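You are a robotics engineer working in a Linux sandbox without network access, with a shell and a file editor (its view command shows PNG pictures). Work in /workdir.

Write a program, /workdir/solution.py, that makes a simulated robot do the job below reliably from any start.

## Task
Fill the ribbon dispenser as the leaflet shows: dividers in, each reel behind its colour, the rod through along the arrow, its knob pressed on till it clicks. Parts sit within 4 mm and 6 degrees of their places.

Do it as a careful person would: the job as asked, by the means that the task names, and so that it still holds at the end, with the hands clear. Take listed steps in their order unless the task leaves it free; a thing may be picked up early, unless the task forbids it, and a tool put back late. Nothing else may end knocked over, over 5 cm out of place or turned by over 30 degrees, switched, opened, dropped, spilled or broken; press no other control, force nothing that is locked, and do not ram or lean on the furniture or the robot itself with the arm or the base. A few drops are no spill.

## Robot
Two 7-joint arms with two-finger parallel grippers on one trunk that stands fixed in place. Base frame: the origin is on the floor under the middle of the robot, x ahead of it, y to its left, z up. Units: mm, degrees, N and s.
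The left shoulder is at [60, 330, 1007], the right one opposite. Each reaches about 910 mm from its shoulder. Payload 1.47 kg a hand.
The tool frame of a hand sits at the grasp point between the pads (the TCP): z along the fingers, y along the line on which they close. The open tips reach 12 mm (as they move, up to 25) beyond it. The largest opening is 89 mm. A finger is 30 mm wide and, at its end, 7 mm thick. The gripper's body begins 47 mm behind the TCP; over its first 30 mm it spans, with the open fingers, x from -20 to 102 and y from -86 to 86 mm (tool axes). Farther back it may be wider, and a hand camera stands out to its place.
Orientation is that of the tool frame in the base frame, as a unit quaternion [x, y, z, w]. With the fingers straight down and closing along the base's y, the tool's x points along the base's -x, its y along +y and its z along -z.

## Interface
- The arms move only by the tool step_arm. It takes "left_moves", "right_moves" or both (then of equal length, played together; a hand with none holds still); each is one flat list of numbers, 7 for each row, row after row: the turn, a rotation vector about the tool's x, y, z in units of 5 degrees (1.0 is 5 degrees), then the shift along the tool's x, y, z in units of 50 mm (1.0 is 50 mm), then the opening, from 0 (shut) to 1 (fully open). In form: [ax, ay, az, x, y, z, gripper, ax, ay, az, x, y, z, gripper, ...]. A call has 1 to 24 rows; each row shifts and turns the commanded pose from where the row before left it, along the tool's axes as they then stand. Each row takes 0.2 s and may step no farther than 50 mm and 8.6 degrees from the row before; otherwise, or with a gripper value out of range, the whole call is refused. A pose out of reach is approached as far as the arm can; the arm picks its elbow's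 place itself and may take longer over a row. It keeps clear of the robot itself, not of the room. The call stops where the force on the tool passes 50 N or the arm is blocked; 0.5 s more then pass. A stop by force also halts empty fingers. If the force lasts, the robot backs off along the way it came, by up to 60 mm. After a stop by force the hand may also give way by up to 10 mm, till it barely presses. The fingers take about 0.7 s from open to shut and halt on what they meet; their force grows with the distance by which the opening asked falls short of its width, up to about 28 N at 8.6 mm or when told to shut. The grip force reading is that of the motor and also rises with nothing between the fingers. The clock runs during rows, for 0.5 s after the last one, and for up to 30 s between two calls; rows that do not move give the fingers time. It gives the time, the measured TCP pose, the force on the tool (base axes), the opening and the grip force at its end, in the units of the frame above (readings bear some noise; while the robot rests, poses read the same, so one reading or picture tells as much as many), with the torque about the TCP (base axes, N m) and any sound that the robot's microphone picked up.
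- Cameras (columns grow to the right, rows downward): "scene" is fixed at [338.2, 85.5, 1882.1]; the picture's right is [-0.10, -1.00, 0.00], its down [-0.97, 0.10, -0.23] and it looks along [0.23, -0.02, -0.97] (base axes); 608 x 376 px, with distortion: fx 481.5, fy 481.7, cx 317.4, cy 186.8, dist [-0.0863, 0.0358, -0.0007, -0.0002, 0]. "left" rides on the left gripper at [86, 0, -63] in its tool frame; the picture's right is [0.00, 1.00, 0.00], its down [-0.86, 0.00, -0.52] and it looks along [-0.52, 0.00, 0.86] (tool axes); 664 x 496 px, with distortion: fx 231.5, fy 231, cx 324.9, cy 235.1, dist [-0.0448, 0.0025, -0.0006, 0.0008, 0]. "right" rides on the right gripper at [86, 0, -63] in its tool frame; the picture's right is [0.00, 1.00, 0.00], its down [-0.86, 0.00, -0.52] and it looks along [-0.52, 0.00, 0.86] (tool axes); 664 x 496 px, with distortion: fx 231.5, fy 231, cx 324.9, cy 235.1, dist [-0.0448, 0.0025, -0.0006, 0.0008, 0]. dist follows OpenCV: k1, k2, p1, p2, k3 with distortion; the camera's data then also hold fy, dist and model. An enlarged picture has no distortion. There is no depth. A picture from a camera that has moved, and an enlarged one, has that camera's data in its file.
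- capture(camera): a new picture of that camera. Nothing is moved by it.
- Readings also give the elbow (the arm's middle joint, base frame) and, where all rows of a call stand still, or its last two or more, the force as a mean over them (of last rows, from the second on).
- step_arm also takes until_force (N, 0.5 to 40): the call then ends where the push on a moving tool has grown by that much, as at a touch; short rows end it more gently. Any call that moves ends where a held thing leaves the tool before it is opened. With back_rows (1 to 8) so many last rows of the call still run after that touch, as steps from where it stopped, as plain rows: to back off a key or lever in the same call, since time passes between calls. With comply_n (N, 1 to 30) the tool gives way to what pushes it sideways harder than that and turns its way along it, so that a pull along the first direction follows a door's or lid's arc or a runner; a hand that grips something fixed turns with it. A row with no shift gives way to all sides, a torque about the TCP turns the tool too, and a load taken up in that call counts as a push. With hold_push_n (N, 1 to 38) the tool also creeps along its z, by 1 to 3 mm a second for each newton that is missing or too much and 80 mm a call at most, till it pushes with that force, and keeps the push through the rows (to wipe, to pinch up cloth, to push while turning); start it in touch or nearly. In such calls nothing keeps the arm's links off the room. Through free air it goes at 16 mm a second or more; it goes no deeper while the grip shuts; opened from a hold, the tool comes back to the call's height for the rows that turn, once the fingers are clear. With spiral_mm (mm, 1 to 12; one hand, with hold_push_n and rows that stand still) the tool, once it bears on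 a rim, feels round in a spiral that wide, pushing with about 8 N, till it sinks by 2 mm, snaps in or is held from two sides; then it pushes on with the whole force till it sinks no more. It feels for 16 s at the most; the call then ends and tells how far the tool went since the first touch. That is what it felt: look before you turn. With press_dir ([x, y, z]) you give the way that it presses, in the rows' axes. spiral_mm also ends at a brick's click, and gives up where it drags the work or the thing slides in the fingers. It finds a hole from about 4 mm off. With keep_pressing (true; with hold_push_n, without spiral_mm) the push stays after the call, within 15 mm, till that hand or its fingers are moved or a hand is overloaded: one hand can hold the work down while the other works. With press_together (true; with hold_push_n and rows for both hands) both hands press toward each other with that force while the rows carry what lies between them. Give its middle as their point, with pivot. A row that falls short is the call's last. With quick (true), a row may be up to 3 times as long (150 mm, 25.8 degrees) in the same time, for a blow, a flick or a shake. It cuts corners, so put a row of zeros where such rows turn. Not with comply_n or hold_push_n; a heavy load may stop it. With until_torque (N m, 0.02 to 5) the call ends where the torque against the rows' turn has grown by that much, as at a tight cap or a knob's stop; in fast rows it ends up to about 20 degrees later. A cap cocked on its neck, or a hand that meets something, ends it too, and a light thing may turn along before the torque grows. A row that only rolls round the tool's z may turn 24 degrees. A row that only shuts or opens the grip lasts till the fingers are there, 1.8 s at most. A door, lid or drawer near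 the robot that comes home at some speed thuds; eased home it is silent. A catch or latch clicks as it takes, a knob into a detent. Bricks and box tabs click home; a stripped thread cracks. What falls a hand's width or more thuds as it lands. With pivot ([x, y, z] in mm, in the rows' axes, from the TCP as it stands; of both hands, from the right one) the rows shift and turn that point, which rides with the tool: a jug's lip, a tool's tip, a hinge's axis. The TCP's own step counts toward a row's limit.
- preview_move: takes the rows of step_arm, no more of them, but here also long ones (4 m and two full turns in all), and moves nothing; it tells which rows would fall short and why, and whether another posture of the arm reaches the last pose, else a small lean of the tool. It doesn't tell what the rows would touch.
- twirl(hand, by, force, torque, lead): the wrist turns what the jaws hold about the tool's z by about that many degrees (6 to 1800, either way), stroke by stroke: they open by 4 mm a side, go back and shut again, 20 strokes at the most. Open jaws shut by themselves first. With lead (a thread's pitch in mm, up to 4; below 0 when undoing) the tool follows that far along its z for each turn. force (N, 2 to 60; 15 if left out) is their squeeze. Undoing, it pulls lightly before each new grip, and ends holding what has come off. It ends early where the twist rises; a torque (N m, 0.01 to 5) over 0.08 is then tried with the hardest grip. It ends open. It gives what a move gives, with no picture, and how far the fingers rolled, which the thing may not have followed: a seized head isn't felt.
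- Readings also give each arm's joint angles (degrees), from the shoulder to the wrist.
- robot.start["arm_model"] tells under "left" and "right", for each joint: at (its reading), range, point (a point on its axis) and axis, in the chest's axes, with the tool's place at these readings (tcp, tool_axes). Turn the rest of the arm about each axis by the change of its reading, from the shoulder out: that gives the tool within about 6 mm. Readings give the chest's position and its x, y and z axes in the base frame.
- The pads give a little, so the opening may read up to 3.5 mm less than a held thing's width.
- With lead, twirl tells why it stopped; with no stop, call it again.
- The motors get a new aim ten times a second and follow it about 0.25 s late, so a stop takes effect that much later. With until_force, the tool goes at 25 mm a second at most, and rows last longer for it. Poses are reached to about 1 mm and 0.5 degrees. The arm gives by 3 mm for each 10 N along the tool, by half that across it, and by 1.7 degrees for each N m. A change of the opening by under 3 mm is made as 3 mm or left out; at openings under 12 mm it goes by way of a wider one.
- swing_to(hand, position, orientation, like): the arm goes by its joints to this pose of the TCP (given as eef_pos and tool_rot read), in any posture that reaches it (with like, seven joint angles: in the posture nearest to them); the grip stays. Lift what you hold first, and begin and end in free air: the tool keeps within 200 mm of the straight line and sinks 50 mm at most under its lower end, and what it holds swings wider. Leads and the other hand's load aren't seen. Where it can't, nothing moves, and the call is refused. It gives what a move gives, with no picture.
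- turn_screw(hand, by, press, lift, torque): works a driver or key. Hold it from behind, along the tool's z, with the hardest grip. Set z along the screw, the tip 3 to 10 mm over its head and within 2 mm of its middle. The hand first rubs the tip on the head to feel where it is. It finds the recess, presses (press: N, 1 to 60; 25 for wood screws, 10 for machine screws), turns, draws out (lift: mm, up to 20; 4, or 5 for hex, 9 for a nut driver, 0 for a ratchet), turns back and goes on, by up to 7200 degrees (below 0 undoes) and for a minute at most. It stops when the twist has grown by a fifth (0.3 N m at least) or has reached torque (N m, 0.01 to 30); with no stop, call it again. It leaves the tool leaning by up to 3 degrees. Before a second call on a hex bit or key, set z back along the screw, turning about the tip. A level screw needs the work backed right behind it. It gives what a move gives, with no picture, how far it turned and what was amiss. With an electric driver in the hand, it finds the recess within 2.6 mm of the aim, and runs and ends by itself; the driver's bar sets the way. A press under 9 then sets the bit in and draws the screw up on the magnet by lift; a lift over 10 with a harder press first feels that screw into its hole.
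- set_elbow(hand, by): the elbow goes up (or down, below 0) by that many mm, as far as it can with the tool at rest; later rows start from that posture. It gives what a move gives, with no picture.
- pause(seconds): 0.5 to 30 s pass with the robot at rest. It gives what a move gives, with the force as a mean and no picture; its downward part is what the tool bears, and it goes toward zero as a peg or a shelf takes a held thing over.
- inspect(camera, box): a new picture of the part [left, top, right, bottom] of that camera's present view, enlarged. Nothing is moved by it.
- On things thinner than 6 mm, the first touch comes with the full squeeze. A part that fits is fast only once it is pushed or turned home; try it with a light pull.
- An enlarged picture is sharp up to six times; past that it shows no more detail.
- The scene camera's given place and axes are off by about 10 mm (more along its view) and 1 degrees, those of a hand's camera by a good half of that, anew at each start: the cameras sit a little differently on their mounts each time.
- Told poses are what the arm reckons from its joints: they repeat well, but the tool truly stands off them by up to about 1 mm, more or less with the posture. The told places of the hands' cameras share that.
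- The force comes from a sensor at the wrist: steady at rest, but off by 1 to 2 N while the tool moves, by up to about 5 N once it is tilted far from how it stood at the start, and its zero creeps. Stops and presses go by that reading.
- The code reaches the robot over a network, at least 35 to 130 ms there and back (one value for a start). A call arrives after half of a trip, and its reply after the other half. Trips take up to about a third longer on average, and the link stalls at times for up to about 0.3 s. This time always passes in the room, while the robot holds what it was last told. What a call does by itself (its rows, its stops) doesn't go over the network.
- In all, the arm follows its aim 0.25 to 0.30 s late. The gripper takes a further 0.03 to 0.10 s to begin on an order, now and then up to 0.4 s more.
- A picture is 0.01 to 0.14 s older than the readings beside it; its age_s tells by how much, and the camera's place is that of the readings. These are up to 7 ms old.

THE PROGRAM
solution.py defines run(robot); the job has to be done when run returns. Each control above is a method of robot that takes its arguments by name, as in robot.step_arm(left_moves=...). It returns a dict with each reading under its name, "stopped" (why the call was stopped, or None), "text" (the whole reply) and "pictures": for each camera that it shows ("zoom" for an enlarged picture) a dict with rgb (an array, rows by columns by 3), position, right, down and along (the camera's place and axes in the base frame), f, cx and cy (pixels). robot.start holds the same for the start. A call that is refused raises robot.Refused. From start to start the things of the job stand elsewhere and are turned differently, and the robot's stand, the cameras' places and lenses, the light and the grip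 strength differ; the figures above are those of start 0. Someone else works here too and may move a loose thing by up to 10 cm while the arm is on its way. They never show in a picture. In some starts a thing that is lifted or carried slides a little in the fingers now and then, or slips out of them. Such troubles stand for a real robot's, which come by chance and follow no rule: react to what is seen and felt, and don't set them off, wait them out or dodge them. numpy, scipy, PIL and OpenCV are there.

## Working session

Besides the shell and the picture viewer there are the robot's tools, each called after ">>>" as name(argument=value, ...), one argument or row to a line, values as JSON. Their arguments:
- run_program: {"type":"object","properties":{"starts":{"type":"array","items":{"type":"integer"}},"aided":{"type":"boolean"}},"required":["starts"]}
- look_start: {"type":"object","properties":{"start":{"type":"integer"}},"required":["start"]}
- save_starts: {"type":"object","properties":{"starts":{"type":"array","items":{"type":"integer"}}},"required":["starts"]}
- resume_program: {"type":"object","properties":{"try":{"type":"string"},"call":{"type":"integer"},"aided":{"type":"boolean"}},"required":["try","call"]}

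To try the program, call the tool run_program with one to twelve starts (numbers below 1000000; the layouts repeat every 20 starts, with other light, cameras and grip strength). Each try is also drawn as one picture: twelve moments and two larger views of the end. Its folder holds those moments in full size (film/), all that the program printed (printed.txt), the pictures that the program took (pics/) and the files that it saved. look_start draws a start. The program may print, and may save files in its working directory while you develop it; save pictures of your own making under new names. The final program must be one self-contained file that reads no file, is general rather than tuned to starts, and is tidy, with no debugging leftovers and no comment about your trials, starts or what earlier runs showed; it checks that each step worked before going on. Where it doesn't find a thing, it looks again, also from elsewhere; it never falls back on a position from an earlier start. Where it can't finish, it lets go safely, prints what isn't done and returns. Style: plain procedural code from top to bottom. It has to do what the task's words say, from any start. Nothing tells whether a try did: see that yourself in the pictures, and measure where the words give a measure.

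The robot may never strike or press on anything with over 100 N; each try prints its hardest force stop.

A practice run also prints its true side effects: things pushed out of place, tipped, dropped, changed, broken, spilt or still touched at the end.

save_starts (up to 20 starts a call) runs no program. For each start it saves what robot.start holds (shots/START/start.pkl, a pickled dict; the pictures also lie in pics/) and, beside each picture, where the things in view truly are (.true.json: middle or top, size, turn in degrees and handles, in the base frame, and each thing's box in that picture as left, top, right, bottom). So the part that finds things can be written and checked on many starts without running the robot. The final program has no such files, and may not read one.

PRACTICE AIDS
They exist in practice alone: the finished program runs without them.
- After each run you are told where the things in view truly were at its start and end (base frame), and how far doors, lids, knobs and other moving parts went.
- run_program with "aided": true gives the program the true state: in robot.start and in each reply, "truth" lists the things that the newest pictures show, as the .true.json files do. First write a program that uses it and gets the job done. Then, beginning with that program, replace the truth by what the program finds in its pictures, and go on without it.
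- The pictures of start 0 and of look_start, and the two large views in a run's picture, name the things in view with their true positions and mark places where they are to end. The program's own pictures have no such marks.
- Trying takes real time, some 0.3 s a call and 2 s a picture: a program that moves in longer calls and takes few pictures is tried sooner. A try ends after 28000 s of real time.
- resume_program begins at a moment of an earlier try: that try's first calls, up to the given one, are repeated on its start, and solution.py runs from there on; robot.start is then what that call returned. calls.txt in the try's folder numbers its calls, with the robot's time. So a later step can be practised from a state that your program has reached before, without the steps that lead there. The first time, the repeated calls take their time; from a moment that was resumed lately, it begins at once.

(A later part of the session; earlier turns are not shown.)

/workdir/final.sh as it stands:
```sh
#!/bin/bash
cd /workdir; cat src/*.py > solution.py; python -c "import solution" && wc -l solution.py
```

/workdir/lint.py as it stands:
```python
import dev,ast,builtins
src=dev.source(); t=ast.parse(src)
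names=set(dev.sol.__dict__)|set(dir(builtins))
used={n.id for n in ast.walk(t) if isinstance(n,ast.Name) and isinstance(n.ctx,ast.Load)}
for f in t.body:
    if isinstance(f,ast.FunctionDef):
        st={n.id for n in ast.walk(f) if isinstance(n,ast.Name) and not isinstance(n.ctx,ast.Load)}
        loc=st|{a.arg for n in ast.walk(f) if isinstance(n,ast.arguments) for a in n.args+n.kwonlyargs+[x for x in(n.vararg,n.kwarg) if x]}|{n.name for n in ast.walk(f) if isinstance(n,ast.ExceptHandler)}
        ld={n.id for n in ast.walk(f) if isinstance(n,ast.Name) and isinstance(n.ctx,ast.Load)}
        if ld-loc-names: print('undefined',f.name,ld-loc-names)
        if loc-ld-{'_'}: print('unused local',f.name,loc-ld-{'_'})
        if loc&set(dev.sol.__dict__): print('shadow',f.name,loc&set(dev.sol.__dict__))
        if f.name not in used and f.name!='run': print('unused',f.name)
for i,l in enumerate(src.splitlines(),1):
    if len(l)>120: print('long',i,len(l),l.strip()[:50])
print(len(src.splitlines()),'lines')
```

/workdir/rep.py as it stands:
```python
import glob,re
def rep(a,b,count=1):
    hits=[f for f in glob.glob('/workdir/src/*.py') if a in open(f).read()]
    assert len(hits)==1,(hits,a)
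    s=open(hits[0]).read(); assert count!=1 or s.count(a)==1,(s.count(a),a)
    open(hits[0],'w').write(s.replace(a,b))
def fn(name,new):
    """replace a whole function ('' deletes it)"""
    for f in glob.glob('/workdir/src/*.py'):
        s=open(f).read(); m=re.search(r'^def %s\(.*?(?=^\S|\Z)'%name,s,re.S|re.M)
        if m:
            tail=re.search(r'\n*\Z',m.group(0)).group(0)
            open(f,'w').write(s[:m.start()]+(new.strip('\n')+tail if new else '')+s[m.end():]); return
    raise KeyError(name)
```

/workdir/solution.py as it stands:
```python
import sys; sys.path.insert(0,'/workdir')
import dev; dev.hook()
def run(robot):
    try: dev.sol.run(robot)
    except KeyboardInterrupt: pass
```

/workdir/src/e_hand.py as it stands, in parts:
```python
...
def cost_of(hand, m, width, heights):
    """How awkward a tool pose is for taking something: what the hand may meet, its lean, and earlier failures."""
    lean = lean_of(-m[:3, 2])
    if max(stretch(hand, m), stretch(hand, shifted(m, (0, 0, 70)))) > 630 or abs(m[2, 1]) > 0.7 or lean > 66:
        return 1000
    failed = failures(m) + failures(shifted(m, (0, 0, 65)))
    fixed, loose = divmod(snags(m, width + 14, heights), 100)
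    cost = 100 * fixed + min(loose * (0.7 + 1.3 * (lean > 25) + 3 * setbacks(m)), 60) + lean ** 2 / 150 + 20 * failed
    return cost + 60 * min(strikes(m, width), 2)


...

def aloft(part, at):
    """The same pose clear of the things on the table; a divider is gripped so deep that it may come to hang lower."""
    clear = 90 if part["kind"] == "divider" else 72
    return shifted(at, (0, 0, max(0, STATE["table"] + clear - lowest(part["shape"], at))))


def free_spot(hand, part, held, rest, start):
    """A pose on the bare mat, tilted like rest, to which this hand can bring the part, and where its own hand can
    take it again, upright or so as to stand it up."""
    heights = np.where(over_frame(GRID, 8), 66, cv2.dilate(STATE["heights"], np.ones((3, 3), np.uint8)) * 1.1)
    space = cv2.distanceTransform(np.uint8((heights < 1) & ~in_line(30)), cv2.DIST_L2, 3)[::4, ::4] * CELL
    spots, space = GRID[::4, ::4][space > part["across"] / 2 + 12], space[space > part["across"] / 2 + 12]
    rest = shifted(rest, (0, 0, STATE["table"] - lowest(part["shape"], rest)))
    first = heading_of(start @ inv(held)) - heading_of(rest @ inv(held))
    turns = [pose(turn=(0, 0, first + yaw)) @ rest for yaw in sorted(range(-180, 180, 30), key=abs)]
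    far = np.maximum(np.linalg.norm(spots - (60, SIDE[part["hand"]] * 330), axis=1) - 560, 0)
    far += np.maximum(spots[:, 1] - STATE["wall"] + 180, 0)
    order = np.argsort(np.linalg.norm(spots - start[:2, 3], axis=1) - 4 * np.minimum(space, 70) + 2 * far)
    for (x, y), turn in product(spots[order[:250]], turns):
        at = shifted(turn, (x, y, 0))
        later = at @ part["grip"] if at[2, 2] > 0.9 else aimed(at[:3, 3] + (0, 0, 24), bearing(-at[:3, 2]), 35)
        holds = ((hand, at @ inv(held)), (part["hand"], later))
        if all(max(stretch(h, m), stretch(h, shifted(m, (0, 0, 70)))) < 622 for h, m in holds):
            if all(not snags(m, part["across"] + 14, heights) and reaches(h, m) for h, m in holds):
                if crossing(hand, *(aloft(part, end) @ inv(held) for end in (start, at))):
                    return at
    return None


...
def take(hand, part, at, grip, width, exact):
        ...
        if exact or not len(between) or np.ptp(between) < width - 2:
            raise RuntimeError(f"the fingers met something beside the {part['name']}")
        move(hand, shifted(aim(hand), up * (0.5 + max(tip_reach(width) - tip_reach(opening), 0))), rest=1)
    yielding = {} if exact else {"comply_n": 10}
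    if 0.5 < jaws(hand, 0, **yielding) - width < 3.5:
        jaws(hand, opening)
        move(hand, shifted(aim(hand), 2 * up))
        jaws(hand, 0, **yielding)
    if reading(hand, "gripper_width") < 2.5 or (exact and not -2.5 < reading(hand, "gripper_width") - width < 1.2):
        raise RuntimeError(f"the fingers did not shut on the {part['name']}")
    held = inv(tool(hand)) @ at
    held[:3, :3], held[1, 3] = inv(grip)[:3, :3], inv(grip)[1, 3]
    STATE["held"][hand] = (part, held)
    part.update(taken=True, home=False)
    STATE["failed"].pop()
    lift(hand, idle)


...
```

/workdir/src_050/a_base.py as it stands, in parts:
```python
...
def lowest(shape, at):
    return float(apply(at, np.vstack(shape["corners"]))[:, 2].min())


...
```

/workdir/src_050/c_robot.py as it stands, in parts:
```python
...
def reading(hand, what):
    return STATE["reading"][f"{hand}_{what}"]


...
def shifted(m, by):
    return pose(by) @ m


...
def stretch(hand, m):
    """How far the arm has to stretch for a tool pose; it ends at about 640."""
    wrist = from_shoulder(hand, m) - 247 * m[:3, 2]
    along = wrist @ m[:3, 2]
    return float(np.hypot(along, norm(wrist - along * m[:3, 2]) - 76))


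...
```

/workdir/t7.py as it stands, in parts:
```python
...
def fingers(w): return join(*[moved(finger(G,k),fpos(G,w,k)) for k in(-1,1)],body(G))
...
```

```bash
cd /workdir; for f in $(grep -l 'rod is not where it was' runs/0[1-5][0-9]_start*/printed.txt); do d=$(dirname $f); echo $d; grep -h 'TRUE.*ribbon rod' $d/log.txt | head -3; grep -i rod $f | head -5; done; for d in 023_start110 024_start114 025_start120 028_start120 021_start5; do echo $d; grep -i rod runs/$d/printed.txt | head -3; done
```

```text
runs/015_start7
   TRUE 6 ribbon rod [644.0, 180.0, 763.0] 0.0 90 new
   TRUE 389 ribbon rod [678.0, 97.0, 801.0] -14.0 88 was [644. 180. 763.]
Trouble: the rod is not where it was.
Trouble: the rod is not where it was.
Trouble: the rod is not where it was.
Trouble: the rod is not where it was.
Trouble: the rod is not where it was.
runs/016_start15
   TRUE 5 ribbon rod [594.0, 180.0, 763.0] 0.0 90 new
   TRUE 483 ribbon rod [541.0, 168.0, 811.0] 1.0 90 was [594. 180. 763.]
   TRUE 494 ribbon rod [539.0, 167.0, 776.0] -1.0 90 was [541. 168. 811.]
Trouble: the rod is not where it was.
runs/016_start6
   TRUE 5 ribbon rod [544.0, 280.0, 763.0] 0.0 90 new
   TRUE 460 ribbon rod [589.0, 290.0, 789.0] 146.0 80 was [544. 280. 763.]
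   TRUE 471 ribbon rod [591.0, 289.0, 771.0] 168.0 87 was [589. 290. 789.]
Trouble: the rod is not where it was.
Trouble: the rod does not go through.
Stopped: the divider 3 does not go into its place. Not done: divider 3, divider 4, rod, knob.
runs/050_start1006
   TRUE 5 ribbon rod [544.0, 280.0, 763.0] 0.0 90 new
   TRUE 452 ribbon rod [596.0, 260.0, 815.0] 3.0 91 was [544. 280. 763.]
   TRUE 463 ribbon rod [594.0, 259.0, 778.0] 4.0 91 was [596. 260. 815.]
Trouble: the rod is not where it was.
Stopped: the divider 1 does not go into its place. Not done: divider 1, divider 2, divider 3, divider 4, divider 5, blue reel, yellow reel, red reel, green reel, purple reel, orange reel, rod, knob.
023_start110
Stopped: the divider 5 does not go into its place. Not done: divider 5, blue reel, yellow reel, red reel, green reel, purple reel, orange reel, rod, knob.
024_start114
Stopped: too many troubles. Not done: divider 1, divider 2, divider 3, divider 4, divider 5, blue reel, yellow reel, red reel, green reel, purple reel, orange reel, rod, knob.
025_start120
Stopped: the divider 2 does not go into its place. Not done: divider 2, divider 3, divider 4, divider 5, blue reel, yellow reel, red reel, green reel, purple reel, orange reel, rod, knob.
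028_start120
Stopped: the divider 4 does not go into its place. Not done: divider 4, divider 5, blue reel, yellow reel, red reel, green reel, purple reel, orange reel, rod, knob.
021_start5
Stopped: too many troubles. Not done: divider 1, divider 2, divider 3, divider 4, divider 5, blue reel, yellow reel, red reel, green reel, purple reel, orange reel, rod, knob.
```

```bash
cd /workdir; cat > e6.py <<'E'
from rep import *
fn('aloft','''
def aloft(part, at):
    """The same pose clear of the things on the table, even if the part comes to hang lower in the fingers."""
    return shifted(at, (0, 0, max(0, STATE["table"] + 90 - lowest(part["shape"], at))))
''')
rep('stretch(hand, shifted(m, (0, 0, 70)))) > 630','stretch(hand, shifted(m, (0, 0, 85)))) > 630')
rep('stretch(h, shifted(m, (0, 0, 70)))) < 622','stretch(h, shifted(m, (0, 0, 85)))) < 624')
rep('''    if reading(hand, "gripper_width") < 2.5 or (exact and not -2.5 < reading(hand, "gripper_width") - width < 1.2):
''','''    least, most = width - 2.5 if exact else 2.5, width + 1.2 if exact or part["kind"] == "knob" else 89
    if not max(least, 2.4) < reading(hand, "gripper_width") < most:
''')
E
python e6.py; python lint.py; echo '{"seed":5,"divider":0,"reel":0,"knob":0.6,"rod":0,"lift":1,"carry":1,"end":0.5,"max":1}' > inject_knob.json; rm inject.json; rm -rf src_054; cp -r src src_054; ./final.sh; cp solution.py final_054.py
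```

```text
1653 lines
1653 solution.py
```

>>> run_program(
  starts=[240,241,242,243,244,245,246,247,248,249],
)

```text
start 240: the program ran to its end; ended at 1177 s after 664 calls; force stops 0; side effects: none; picture: runs/054_start240/film.png
truly, at the start (base frame, mm): dispenser frame middle [581.0, -10.0, 768.0], turned 153.0 degrees; ribbon divider middle [687.0, 426.0, 768.0], turned -90.0 degrees; ribbon divider middle [687.0, 378.0, 768.0], turned -90.0 degrees; ribbon divider middle [687.0, 330.0, 768.0], turned -90.0 degrees; ribbon divider middle [687.0, 282.0, 768.0], turned -90.0 degrees; ribbon divider middle [687.0, 234.0, 768.0], turned -90.0 degrees; blue satin reel middle [670.0, -260.0, 771.0], turned -180.0 degrees; yellow satin reel middle [560.0, -335.0, 771.0], turned -180.0 degrees; red satin reel middle [560.0, -185.0, 771.0], turned 180.0 degrees; green satin reel middle [670.0, -185.0, 771.0], turned 180.0 degrees; purple satin reel middle [670.0, -335.0, 771.0], turned -180.0 degrees; orange satin reel middle [560.0, -260.0, 771.0], turned 180.0 degrees; ribbon rod middle [594.0, 330.0, 763.0], turned 0.0 degrees; rod end knob middle [535.0, 290.0, 762.0], turned -82.0 degrees; white reel tray middle [630.0, -260.0, 746.0], turned -90.0 degrees; pink parts tray middle [635.0, 330.0, 752.0], turned -90.0 degrees
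truly, at the end (base frame, mm): dispenser frame middle [542.0, 40.0, 768.0], turned -89.0 degrees; ribbon divider middle [541.0, 116.0, 773.0], turned -89.0 degrees; ribbon divider middle [541.0, 78.0, 773.0], turned -89.0 degrees; ribbon divider middle [542.0, 40.0, 773.0], turned -89.0 degrees; ribbon divider middle [542.0, -36.0, 773.0], turned -89.0 degrees; ribbon divider middle [542.0, 2.0, 773.0], turned -89.0 degrees; blue satin reel middle [541.0, 134.0, 776.0], turned 0.0 degrees; yellow satin reel middle [541.0, 96.0, 776.0], turned 1.0 degrees; red satin reel middle [542.0, 57.0, 776.0], turned 1.0 degrees; green satin reel middle [542.0, 20.0, 776.0], turned 0.0 degrees; purple satin reel middle [543.0, -18.0, 776.0], turned 1.0 degrees; orange satin reel middle [547.0, -56.0, 776.0], turned -179.0 degrees; ribbon rod middle [541.0, 43.0, 775.0], turned 1.0 degrees; rod end knob middle [543.0, -90.0, 775.0], turned 1.0 degrees; pink parts tray middle [635.0, 330.0, 752.0], turned -90.0 degrees; white reel tray middle [631.0, -260.0, 746.0], turned -90.0 degrees
Trouble: the frame is not where it was.
Trouble: the yellow reel is not where it was.
Trouble: the orange reel is not where it was.
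The dispenser is filled.

start 241: the program ran to its end; ended at 960 s after 565 calls; force stops 0; side effects: none; picture: runs/054_start241/film.png
truly, at the start (base frame, mm): dispenser frame middle [464.0, 3.0, 768.0], turned -168.0 degrees; ribbon divider middle [537.0, 326.0, 768.0], turned -90.0 degrees; ribbon divider middle [537.0, 278.0, 768.0], turned -90.0 degrees; ribbon divider middle [537.0, 230.0, 768.0], turned -90.0 degrees; ribbon divider middle [537.0, 182.0, 768.0], turned -90.0 degrees; ribbon divider middle [537.0, 134.0, 768.0], turned -90.0 degrees; blue satin reel middle [507.0, -342.0, 771.0], turned 178.0 degrees; yellow satin reel middle [394.0, -413.0, 771.0], turned 178.0 degrees; red satin reel middle [399.0, -263.0, 771.0], turned 178.0 degrees; green satin reel middle [509.0, -267.0, 771.0], turned 178.0 degrees; purple satin reel middle [504.0, -417.0, 771.0], turned 178.0 degrees; orange satin reel middle [397.0, -338.0, 771.0], turned 178.0 degrees; ribbon rod middle [444.0, 230.0, 763.0], turned 0.0 degrees; rod end knob middle [385.0, 190.0, 762.0], turned -82.0 degrees; pink parts tray middle [485.0, 230.0, 752.0], turned -90.0 degrees; white reel tray middle [467.0, -341.0, 746.0], turned -92.0 degrees
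truly, at the end (base frame, mm): dispenser frame middle [495.0, -53.0, 768.0], turned -90.0 degrees; ribbon divider middle [495.0, -15.0, 773.0], turned -90.0 degrees; ribbon divider middle [495.0, 23.0, 773.0], turned -90.0 degrees; ribbon divider middle [495.0, -53.0, 773.0], turned -90.0 degrees; ribbon divider middle [495.0, -129.0, 773.0], turned -90.0 degrees; ribbon divider middle [495.0, -92.0, 773.0], turned -90.0 degrees; blue satin reel middle [495.0, 40.0, 776.0], turned 180.0 degrees; yellow satin reel middle [494.0, 4.0, 776.0], turned 0.0 degrees; red satin reel middle [495.0, -34.0, 776.0], turned 0.0 degrees; green satin reel middle [494.0, -72.0, 776.0], turned 0.0 degrees; purple satin reel middle [494.0, -109.0, 776.0], turned 0.0 degrees; orange satin reel middle [495.0, -148.0, 776.0], turned 0.0 degrees; ribbon rod middle [494.0, -51.0, 775.0], turned 0.0 degrees; rod end knob middle [494.0, -183.0, 775.0], turned 0.0 degrees; white reel tray middle [467.0, -341.0, 746.0], turned -92.0 degrees; pink parts tray middle [485.0, 230.0, 752.0], turned -90.0 degrees
Trouble: the frame is not where it was.
The dispenser is filled.

start 242: the program ran to its end; ended at 946 s after 534 calls; force stops 0; side effects: none; picture: runs/054_start242/film.png
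truly, at the start (base frame, mm): dispenser frame middle [521.0, 53.0, 768.0], turned -1.0 degrees; ribbon divider middle [587.0, 426.0, 768.0], turned -90.0 degrees; ribbon divider middle [587.0, 378.0, 768.0], turned -90.0 degrees; ribbon divider middle [587.0, 330.0, 768.0], turned -90.0 degrees; ribbon divider middle [587.0, 282.0, 768.0], turned -90.0 degrees; ribbon divider middle [587.0, 234.0, 768.0], turned -90.0 degrees; blue satin reel middle [557.0, -260.0, 771.0], turned -180.0 degrees; yellow satin reel middle [447.0, -335.0, 771.0], turned -180.0 degrees; red satin reel middle [447.0, -185.0, 771.0], turned -180.0 degrees; green satin reel middle [557.0, -185.0, 771.0], turned -180.0 degrees; purple satin reel middle [557.0, -335.0, 771.0], turned -180.0 degrees; orange satin reel middle [447.0, -260.0, 771.0], turned -180.0 degrees; ribbon rod middle [494.0, 330.0, 763.0], turned 0.0 degrees; rod end knob middle [435.0, 290.0, 762.0], turned -82.0 degrees; white reel tray middle [517.0, -260.0, 746.0], turned -90.0 degrees; pink parts tray middle [535.0, 330.0, 752.0], turned -90.0 degrees
truly, at the end (base frame, mm): dispenser frame middle [545.0, 45.0, 768.0], turned -89.0 degrees; ribbon divider middle [544.0, 83.0, 773.0], turned -89.0 degrees; ribbon divider middle [543.0, 121.0, 773.0], turned -89.0 degrees; ribbon divider middle [545.0, 45.0, 773.0], turned -89.0 degrees; ribbon divider middle [545.0, 7.0, 773.0], turned -89.0 degrees; ribbon divider middle [545.0, -31.0, 773.0], turned -89.0 degrees; blue satin reel middle [544.0, 140.0, 776.0], turned -179.0 degrees; yellow satin reel middle [545.0, 101.0, 776.0], turned 1.0 degrees; red satin reel middle [545.0, 63.0, 776.0], turned 0.0 degrees; green satin reel middle [545.0, 25.0, 776.0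], turned 0.0 degrees; purple satin reel middle [545.0, -13.0, 776.0], turned 1.0 degrees; orange satin reel middle [546.0, -51.0, 776.0], turned 0.0 degrees; ribbon rod middle [544.0, 47.0, 775.0], turned 1.0 degrees; rod end knob middle [545.0, -85.0, 775.0], turned -180.0 degrees; pink parts tray middle [535.0, 330.0, 752.0], turned -90.0 degrees; white reel tray middle [518.0, -260.0, 746.0], turned -90.0 degrees
The dispenser is filled.

start 243: the program ran to its end; ended at 6687 s after 4228 calls; force stops 0; side effects: ribbon divider3 on the floor; picture: runs/054_start243/film.png
truly, at the start (base frame, mm): dispenser frame middle [538.0, -88.0, 768.0], turned 14.0 degrees; ribbon divider middle [637.0, 276.0, 768.0], turned -90.0 degrees; ribbon divider middle [637.0, 228.0, 768.0], turned -90.0 degrees; ribbon divider middle [637.0, 180.0, 768.0], turned -90.0 degrees; ribbon divider middle [637.0, 132.0, 768.0], turned -90.0 degrees; ribbon divider middle [637.0, 84.0, 768.0], turned -90.0 degrees; blue satin reel middle [620.0, -410.0, 771.0], turned -180.0 degrees; yellow satin reel middle [510.0, -485.0, 771.0], turned -180.0 degrees; red satin reel middle [510.0, -335.0, 771.0], turned -180.0 degrees; green satin reel middle [620.0, -335.0, 771.0], turned -180.0 degrees; purple satin reel middle [620.0, -485.0, 771.0], turned -180.0 degrees; orange satin reel middle [510.0, -410.0, 771.0], turned -180.0 degrees; ribbon rod middle [544.0, 180.0, 763.0], turned 0.0 degrees; rod end knob middle [485.0, 140.0, 762.0], turned -82.0 degrees; pink parts tray middle [585.0, 180.0, 752.0], turned -90.0 degrees; white reel tray middle [580.0, -410.0, 746.0], turned -90.0 degrees
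truly, at the end (base frame, mm): dispenser frame middle [489.0, -126.0, 768.0], turned -90.0 degrees; ribbon divider middle [490.0, -87.0, 773.0], turned -90.0 degrees; ribbon divider middle [490.0, -125.0, 773.0], turned -90.0 degrees; ribbon divider middle [489.0, -164.0, 773.0], turned -90.0 degrees; ribbon divider middle [288.0, -246.0, 2.0], turned -163.0 degrees; ribbon divider middle [490.0, -201.0, 773.0], turned -90.0 degrees; blue satin reel middle [620.0, -410.0, 771.0], turned -180.0 degrees; yellow satin reel middle [510.0, -485.0, 771.0], turned -180.0 degrees; red satin reel middle [510.0, -335.0, 771.0], turned -180.0 degrees; green satin reel middle [620.0, -335.0, 771.0], turned -180.0 degrees; purple satin reel middle [620.0, -485.0, 771.0], turned -180.0 degrees; orange satin reel middle [510.0, -410.0, 771.0], turned -180.0 degrees; ribbon rod middle [544.0, 180.0, 763.0], turned 0.0 degrees; rod end knob middle [485.0, 140.0, 762.0], turned -85.0 degrees; white reel tray middle [580.0, -410.0, 746.0], turned -90.0 degrees; pink parts tray middle [585.0, 180.0, 752.0], turned -90.0 degrees
Trouble: the divider 1 slipped out.
Trouble: the divider 5 is not to be found.
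Trouble: the divider 5 is not where it was.
Trouble: the divider 5 is not to be found.
Trouble: the divider 5 is not to be found.
Trouble: the divider 5 is not to be found.
Trouble: the fingers did not shut on the divider 5.
Trouble: the divider 5 is not to be found.
Trouble: the divider 5 is not to be found.
Trouble: the divider 5 is not to be found.
Trouble: the divider 5 is not to be found.
Trouble: the divider 5 is not to be found.
Trouble: the divider 5 is not to be found.
Trouble: the divider 5 is not to be found.
Trouble: the fingers did not shut on the divider 5.
Trouble: the divider 5 is not to be found.
Trouble: the divider 5 is not to be found.
Trouble: the divider 5 is not to be found.
Trouble: the divider 5 is not to be found.
Trouble: the divider 5 is not to be found.
Trouble: the divider 5 is not to be found.
Stopped: the divider 5 does not go into its place. Not done: divider 5, blue reel, yellow reel, red reel, green reel, purple reel, orange reel, rod, knob.

start 244: the program ran to its end; ended at 998 s after 589 calls; force stops 0; side effects: none; picture: runs/054_start244/film.png
truly, at the start (base frame, mm): dispenser frame middle [541.0, 82.0, 768.0], turned -20.0 degrees; ribbon divider middle [636.0, 470.0, 768.0], turned -93.0 degrees; ribbon divider middle [634.0, 422.0, 768.0], turned -93.0 degrees; ribbon divider middle [631.0, 374.0, 768.0], turned -93.0 degrees; ribbon divider middle [629.0, 326.0, 768.0], turned -93.0 degrees; ribbon divider middle [626.0, 279.0, 768.0], turned -93.0 degrees; blue satin reel middle [611.0, -195.0, 771.0], turned 180.0 degrees; yellow satin reel middle [501.0, -270.0, 771.0], turned 180.0 degrees; red satin reel middle [502.0, -120.0, 771.0], turned 180.0 degrees; green satin reel middle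 [612.0, -120.0, 771.0], turned 180.0 degrees; purple satin reel middle [611.0, -270.0, 771.0], turned 180.0 degrees; orange satin reel middle [501.0, -195.0, 771.0], turned 180.0 degrees; ribbon rod middle [538.0, 379.0, 763.0], turned -3.0 degrees; rod end knob middle [477.0, 342.0, 762.0], turned -85.0 degrees; white reel tray middle [571.0, -195.0, 746.0], turned -90.0 degrees; pink parts tray middle [579.0, 377.0, 752.0], turned -93.0 degrees
truly, at the end (base frame, mm): dispenser frame middle [491.0, 97.0, 768.0], turned -90.0 degrees; ribbon divider middle [491.0, 135.0, 773.0], turned -90.0 degrees; ribbon divider middle [491.0, 173.0, 773.0], turned -90.0 degrees; ribbon divider middle [491.0, 97.0, 773.0], turned -90.0 degrees; ribbon divider middle [491.0, 21.0, 773.0], turned -90.0 degrees; ribbon divider middle [491.0, 59.0, 773.0], turned -90.0 degrees; blue satin reel middle [492.0, 192.0, 776.0], turned 0.0 degrees; yellow satin reel middle [491.0, 154.0, 776.0], turned 0.0 degrees; red satin reel middle [491.0, 115.0, 776.0], turned 0.0 degrees; green satin reel middle [491.0, 78.0, 776.0], turned 0.0 degrees; purple satin reel middle [491.0, 39.0, 776.0], turned 0.0 degrees; orange satin reel middle [491.0, 1.0, 776.0], turned 0.0 degrees; ribbon rod middle [491.0, 99.0, 775.0], turned 0.0 degrees; rod end knob middle [491.0, -33.0, 775.0], turned -180.0 degrees; pink parts tray middle [579.0, 378.0, 752.0], turned -93.0 degrees; white reel tray middle [571.0, -195.0, 746.0], turned -90.0 degrees
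Trouble: the frame has been moved.
The dispenser is filled.

start 245: the program ran to its end; ended at 952 s after 537 calls; force stops 0; side effects: none; picture: runs/054_start245/film.png
truly, at the start (base frame, mm): dispenser frame middle [461.0, -109.0, 768.0], turned -173.0 degrees; ribbon divider middle [537.0, 276.0, 768.0], turned -90.0 degrees; ribbon divider middle [537.0, 228.0, 768.0], turned -90.0 degrees; ribbon divider middle [537.0, 180.0, 768.0], turned -90.0 degrees; ribbon divider middle [537.0, 132.0, 768.0], turned -90.0 degrees; ribbon divider middle [537.0, 84.0, 768.0], turned -90.0 degrees; blue satin reel middle [509.0, -401.0, 771.0], turned 176.0 degrees; yellow satin reel middle [395.0, -468.0, 771.0], turned 176.0 degrees; red satin reel middle [405.0, -319.0, 771.0], turned 176.0 degrees; green satin reel middle [514.0, -326.0, 771.0], turned 176.0 degrees; purple satin reel middle [504.0, -476.0, 771.0], turned 176.0 degrees; orange satin reel middle [400.0, -393.0, 771.0], turned 176.0 degrees; ribbon rod middle [444.0, 180.0, 763.0], turned 0.0 degrees; rod end knob middle [385.0, 140.0, 762.0], turned -82.0 degrees; pink parts tray middle [485.0, 180.0, 752.0], turned -90.0 degrees; white reel tray middle [470.0, -398.0, 746.0], turned -94.0 degrees
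truly, at the end (base frame, mm): dispenser frame middle [494.0, -110.0, 768.0], turned -90.0 degrees; ribbon divider middle [494.0, -72.0, 773.0], turned -89.0 degrees; ribbon divider middle [494.0, -34.0, 773.0], turned -90.0 degrees; ribbon divider middle [494.0, -110.0, 773.0], turned -90.0 degrees; ribbon divider middle [494.0, -186.0, 773.0], turned -90.0 degrees; ribbon divider middle [494.0, -148.0, 773.0], turned -90.0 degrees; blue satin reel middle [494.0, -15.0, 776.0], turned 0.0 degrees; yellow satin reel middle [494.0, -53.0, 776.0], turned 0.0 degrees; red satin reel middle [495.0, -91.0, 776.0], turned 0.0 degrees; green satin reel middle [494.0, -130.0, 776.0], turned 0.0 degrees; purple satin reel middle [494.0, -167.0, 776.0], turned 0.0 degrees; orange satin reel middle [495.0, -205.0, 776.0], turned 0.0 degrees; ribbon rod middle [494.0, -108.0, 775.0], turned 0.0 degrees; rod end knob middle [494.0, -240.0, 775.0], turned 180.0 degrees; white reel tray middle [471.0, -398.0, 746.0], turned -94.0 degrees; pink parts tray middle [485.0, 180.0, 752.0], turned -90.0 degrees
The dispenser is filled.

start 246: the program ran to its end; ended at 948 s after 542 calls; force stops 0; side effects: none; picture: runs/054_start246/film.png
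truly, at the start (base frame, mm): dispenser frame middle [566.0, -27.0, 768.0], turned 117.0 degrees; ribbon divider middle [637.0, 376.0, 768.0], turned -90.0 degrees; ribbon divider middle [637.0, 328.0, 768.0], turned -90.0 degrees; ribbon divider middle [637.0, 280.0, 768.0], turned -90.0 degrees; ribbon divider middle [637.0, 232.0, 768.0], turned -90.0 degrees; ribbon divider middle [637.0, 184.0, 768.0], turned -90.0 degrees; blue satin reel middle [620.0, -310.0, 771.0], turned -180.0 degrees; yellow satin reel middle [510.0, -385.0, 771.0], turned -180.0 degrees; red satin reel middle [510.0, -235.0, 771.0], turned -180.0 degrees; green satin reel middle [620.0, -235.0, 771.0], turned -180.0 degrees; purple satin reel middle [620.0, -385.0, 771.0], turned -180.0 degrees; orange satin reel middle [510.0, -310.0, 771.0], turned -180.0 degrees; ribbon rod middle [544.0, 280.0, 763.0], turned 0.0 degrees; rod end knob middle [485.0, 240.0, 762.0], turned -82.0 degrees; pink parts tray middle [585.0, 280.0, 752.0], turned -90.0 degrees; white reel tray middle [580.0, -310.0, 746.0], turned -90.0 degrees
truly, at the end (base frame, mm): dispenser frame middle [593.0, -5.0, 768.0], turned -90.0 degrees; ribbon divider middle [593.0, 71.0, 773.0], turned -90.0 degrees; ribbon divider middle [593.0, 34.0, 773.0], turned -90.0 degrees; ribbon divider middle [593.0, -5.0, 773.0], turned -90.0 degrees; ribbon divider middle [593.0, -42.0, 773.0], turned -90.0 degrees; ribbon divider middle [593.0, -80.0, 773.0], turned -90.0 degrees; blue satin reel middle [594.0, 90.0, 776.0], turned 180.0 degrees; yellow satin reel middle [594.0, 51.0, 776.0], turned 180.0 degrees; red satin reel middle [593.0, 14.0, 776.0], turned 180.0 degrees; green satin reel middle [593.0, -25.0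, 776.0], turned 180.0 degrees; purple satin reel middle [594.0, -62.0, 776.0], turned 180.0 degrees; orange satin reel middle [594.0, -101.0, 776.0], turned -180.0 degrees; ribbon rod middle [592.0, -2.0, 775.0], turned 0.0 degrees; rod end knob middle [592.0, -135.0, 775.0], turned 180.0 degrees; white reel tray middle [580.0, -310.0, 746.0], turned -90.0 degrees; pink parts tray middle [585.0, 280.0, 752.0], turned -90.0 degrees
The dispenser is filled.

start 247: the program ran to its end; ended at 984 s after 582 calls; force stops 0; side effects: none; picture: runs/054_start247/film.png
truly, at the start (base frame, mm): dispenser frame middle [638.0, -136.0, 768.0], turned -31.0 degrees; ribbon divider middle [737.0, 276.0, 768.0], turned -90.0 degrees; ribbon divider middle [737.0, 228.0, 768.0], turned -90.0 degrees; ribbon divider middle [737.0, 180.0, 768.0], turned -90.0 degrees; ribbon divider middle [737.0, 132.0, 768.0], turned -90.0 degrees; ribbon divider middle [737.0, 84.0, 768.0], turned -90.0 degrees; blue satin reel middle [732.0, -396.0, 771.0], turned -179.0 degrees; yellow satin reel middle [624.0, -473.0, 771.0], turned -179.0 degrees; red satin reel middle [620.0, -323.0, 771.0], turned -179.0 degrees; green satin reel middle [730.0, -321.0, 771.0], turned -179.0 degrees; purple satin reel middle [734.0, -471.0, 771.0], turned -179.0 degrees; orange satin reel middle [622.0, -398.0, 771.0], turned -179.0 degrees; ribbon rod middle [644.0, 180.0, 763.0], turned 0.0 degrees; rod end knob middle [585.0, 140.0, 762.0], turned -82.0 degrees; pink parts tray middle [685.0, 180.0, 752.0], turned -90.0 degrees
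truly, at the end (base frame, mm): dispenser frame middle [589.0, -91.0, 768.0], turned -90.0 degrees; ribbon divider middle [589.0, -15.0, 773.0], turned -90.0 degrees; ribbon divider middle [589.0, -53.0, 773.0], turned -90.0 degrees; ribbon divider middle [589.0, -90.0, 773.0], turned -90.0 degrees; ribbon divider middle [589.0, -167.0, 773.0], turned -90.0 degrees; ribbon divider middle [590.0, -129.0, 773.0], turned -90.0 degrees; blue satin reel middle [589.0, 4.0, 776.0], turned -180.0 degrees; yellow satin reel middle [589.0, -34.0, 776.0], turned 180.0 degrees; red satin reel middle [589.0, -72.0, 776.0], turned 0.0 degrees; green satin reel middle [589.0, -110.0, 776.0], turned 0.0 degrees; purple satin reel middle [589.0, -148.0, 776.0], turned 0.0 degrees; orange satin reel middle [589.0, -186.0, 776.0], turned 0.0 degrees; ribbon rod middle [588.0, -88.0, 775.0], turned 0.0 degrees; rod end knob middle [589.0, -221.0, 775.0], turned 0.0 degrees; white reel tray middle [692.0, -397.0, 746.0], turned -89.0 degrees; pink parts tray middle [685.0, 180.0, 752.0], turned -90.0 degrees
The dispenser is filled.

start 248: the program ran to its end; ended at 946 s after 568 calls; force stops 0; side effects: none; picture: runs/054_start248/film.png
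truly, at the start (base frame, mm): dispenser frame middle [574.0, -89.0, 768.0], turned -10.0 degrees; ribbon divider middle [687.0, 326.0, 768.0], turned -90.0 degrees; ribbon divider middle [687.0, 278.0, 768.0], turned -90.0 degrees; ribbon divider middle [687.0, 230.0, 768.0], turned -90.0 degrees; ribbon divider middle [687.0, 182.0, 768.0], turned -90.0 degrees; ribbon divider middle [687.0, 134.0, 768.0], turned -90.0 degrees; blue satin reel middle [674.0, -339.0, 771.0], turned -180.0 degrees; yellow satin reel middle [564.0, -414.0, 771.0], turned -180.0 degrees; red satin reel middle [564.0, -264.0, 771.0], turned -180.0 degrees; green satin reel middle [674.0, -264.0, 771.0], turned -180.0 degrees; purple satin reel middle [674.0, -414.0, 771.0], turned -180.0 degrees; orange satin reel middle [564.0, -339.0, 771.0], turned -180.0 degrees; ribbon rod middle [594.0, 230.0, 763.0], turned 0.0 degrees; rod end knob middle [535.0, 190.0, 762.0], turned -82.0 degrees; white reel tray middle [634.0, -339.0, 746.0], turned -90.0 degrees; pink parts tray middle [635.0, 230.0, 752.0], turned -90.0 degrees
truly, at the end (base frame, mm): dispenser frame middle [540.0, -45.0, 768.0], turned -89.0 degrees; ribbon divider middle [539.0, -6.0, 773.0], turned -89.0 degrees; ribbon divider middle [539.0, 32.0, 773.0], turned -89.0 degrees; ribbon divider middle [539.0, -44.0, 773.0], turned -89.0 degrees; ribbon divider middle [540.0, -120.0, 773.0], turned -89.0 degrees; ribbon divider middle [540.0, -82.0, 773.0], turned -89.0 degrees; blue satin reel middle [539.0, 51.0, 776.0], turned -180.0 degrees; yellow satin reel middle [539.0, 12.0, 776.0], turned 1.0 degrees; red satin reel middle [540.0, -26.0, 776.0], turned 0.0 degrees; green satin reel middle [540.0, -63.0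, 776.0], turned 1.0 degrees; purple satin reel middle [540.0, -101.0, 776.0], turned 0.0 degrees; orange satin reel middle [540.0, -140.0, 776.0], turned 0.0 degrees; ribbon rod middle [539.0, -42.0, 775.0], turned 1.0 degrees; rod end knob middle [540.0, -174.0, 775.0], turned 1.0 degrees; white reel tray middle [635.0, -339.0, 746.0], turned -90.0 degrees; pink parts tray middle [635.0, 230.0, 752.0], turned -90.0 degrees
The dispenser is filled.

start 249: the program ran to its end; ended at 933 s after 546 calls; force stops 0; side effects: none; picture: runs/054_start249/film.png
truly, at the start (base frame, mm): dispenser frame middle [488.0, -119.0, 768.0], turned -76.0 degrees; ribbon divider middle [539.0, 276.0, 768.0], turned -91.0 degrees; ribbon divider middle [538.0, 228.0, 768.0], turned -91.0 degrees; ribbon divider middle [537.0, 180.0, 768.0], turned -91.0 degrees; ribbon divider middle [536.0, 132.0, 768.0], turned -91.0 degrees; ribbon divider middle [535.0, 84.0, 768.0], turned -91.0 degrees; blue satin reel middle [508.0, -399.0, 771.0], turned -178.0 degrees; yellow satin reel middle [400.0, -477.0, 771.0], turned -178.0 degrees; red satin reel middle [396.0, -327.0, 771.0], turned -178.0 degrees; green satin reel middle [506.0, -324.0, 771.0], turned -178.0 degrees; purple satin reel middle [510.0, -474.0, 771.0], turned -178.0 degrees; orange satin reel middle [398.0, -402.0, 771.0], turned -178.0 degrees; ribbon rod middle [444.0, 181.0, 763.0], turned -1.0 degrees; rod end knob middle [384.0, 143.0, 762.0], turned -83.0 degrees; white reel tray middle [468.0, -400.0, 746.0], turned -88.0 degrees; pink parts tray middle [485.0, 181.0, 752.0], turned -91.0 degrees
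truly, at the end (base frame, mm): dispenser frame middle [498.0, -106.0, 768.0], turned -90.0 degrees; ribbon divider middle [497.0, -68.0, 773.0], turned -90.0 degrees; ribbon divider middle [498.0, -30.0, 773.0], turned -90.0 degrees; ribbon divider middle [497.0, -144.0, 773.0], turned -90.0 degrees; ribbon divider middle [497.0, -182.0, 773.0], turned -90.0 degrees; ribbon divider middle [498.0, -106.0, 773.0], turned -90.0 degrees; blue satin reel middle [497.0, -11.0, 776.0], turned -179.0 degrees; yellow satin reel middle [497.0, -49.0, 776.0], turned -180.0 degrees; red satin reel middle [498.0, -87.0, 776.0], turned -180.0 degrees; green satin reel middle [497.0, -126.0, 776.0], turned -179.0 degrees; purple satin reel middle [498.0, -163.0, 776.0], turned 0.0 degrees; orange satin reel middle [498.0, -201.0, 776.0], turned 0.0 degrees; ribbon rod middle [497.0, -103.0, 775.0], turned 0.0 degrees; rod end knob middle [498.0, -236.0, 775.0], turned -180.0 degrees; white reel tray middle [468.0, -400.0, 746.0], turned -89.0 degrees; pink parts tray middle [485.0, 181.0, 752.0], turned -91.0 degrees
The dispenser is filled.
```

```bash
cd /workdir && ls && ls runs | tail -15 && cmp solution.py final_054.py && echo same
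```

```text
__pycache__
cal_fing.pkl
cal_frames.pkl
cal_mounts.pkl
dev.py
devmode.sh
devrun.py
e1.py
e2.py
e3.py
e4.py
e5.py
e6.py
final.sh
final_034.py
final_036.py
final_038.py
final_054.py
frame_x.npy
ft.py
ft2.py
g_fing.pkl
g_fing.py
g_frame.py
g_parts.py
geo.py
gfit.py
inject_knob.json
inject_off.json
lg.sh
lg2.sh
lib0.py
lib1.py
lint.py
m1.py
mont.py
my
piccall.py
pics
reg.py
rep.py
res.py
runs
shots
slips.py
solution.py
src
src_016
src_019
src_023
src_029
src_032
src_036
src_038
src_050
src_054
src_planA
start0
t1.py
t10.py
t11.py
t12.py
t13.py
t14.py
t15.py
t16.py
t17.py
t18.py
t19.py
t2.py
t20.py
t21.py
t22.py
t23.py
t24.py
t25.py
t26.py
t27.py
t28.py
t3.py
t30.py
t31.py
t32.py
t33.py
t34.py
t35.py
t36.py
t37.py
t38.py
t39.py
t4.py
t40.py
t41.py
t42.py
t43.py
t44.py
t45.py
t46.py
t47.py
t48.py
t49.py
t5.py
t50.py
t51.py
t52.py
t53.py
t54.py
t55.py
t56.py
t57.py
t58.py
t59.py
t6.py
t60.py
t61.py
t62.py
t63.py
t64.py
t65.py
t66.py
t67.py
t7.py
t8.py
t9.py
tchk.py
tcol.py
treach.py
052_start1013
052_start1017
052_start1065
052_start229
053_start1000
054_start240
054_start241
054_start242
054_start243
054_start244
054_start245
054_start246
054_start247
054_start248
054_start249
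same
```

```bash
cd /workdir && cat runs/054_start243/printed.txt | head -60; echo ------; cat runs/054_start240/printed.txt | head -40; ls runs/054_start243 runs/054_start243/film
```

```text
Trouble: the divider 1 slipped out.
Trouble: the divider 5 is not to be found.
Trouble: the divider 5 is not where it was.
Trouble: the divider 5 is not to be found.
Trouble: the divider 5 is not to be found.
Trouble: the divider 5 is not to be found.
Trouble: the fingers did not shut on the divider 5.
Trouble: the divider 5 is not to be found.
Trouble: the divider 5 is not to be found.
Trouble: the divider 5 is not to be found.
Trouble: the divider 5 is not to be found.
Trouble: the divider 5 is not to be found.
Trouble: the divider 5 is not to be found.
Trouble: the divider 5 is not to be found.
Trouble: the fingers did not shut on the divider 5.
Trouble: the divider 5 is not to be found.
Trouble: the divider 5 is not to be found.
Trouble: the divider 5 is not to be found.
Trouble: the divider 5 is not to be found.
Trouble: the divider 5 is not to be found.
Trouble: the divider 5 is not to be found.
Stopped: the divider 5 does not go into its place. Not done: divider 5, blue reel, yellow reel, red reel, green reel, purple reel, orange reel, rod, knob.
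------
Trouble: the frame is not where it was.
Trouble: the yellow reel is not where it was.
Trouble: the orange reel is not where it was.
The dispenser is filled.
runs/054_start243:
calls.txt
film
film.png
pics
printed.txt
solution.py

runs/054_start243/film:
00_0s.png
01_107s.png
02_289s.png
03_694s.png
04_1060s.png
05_1607s.png
06_2431s.png
07_2993s.png
08_3679s.png
09_4519s.png
10_5553s.png
11_6687s.png
```

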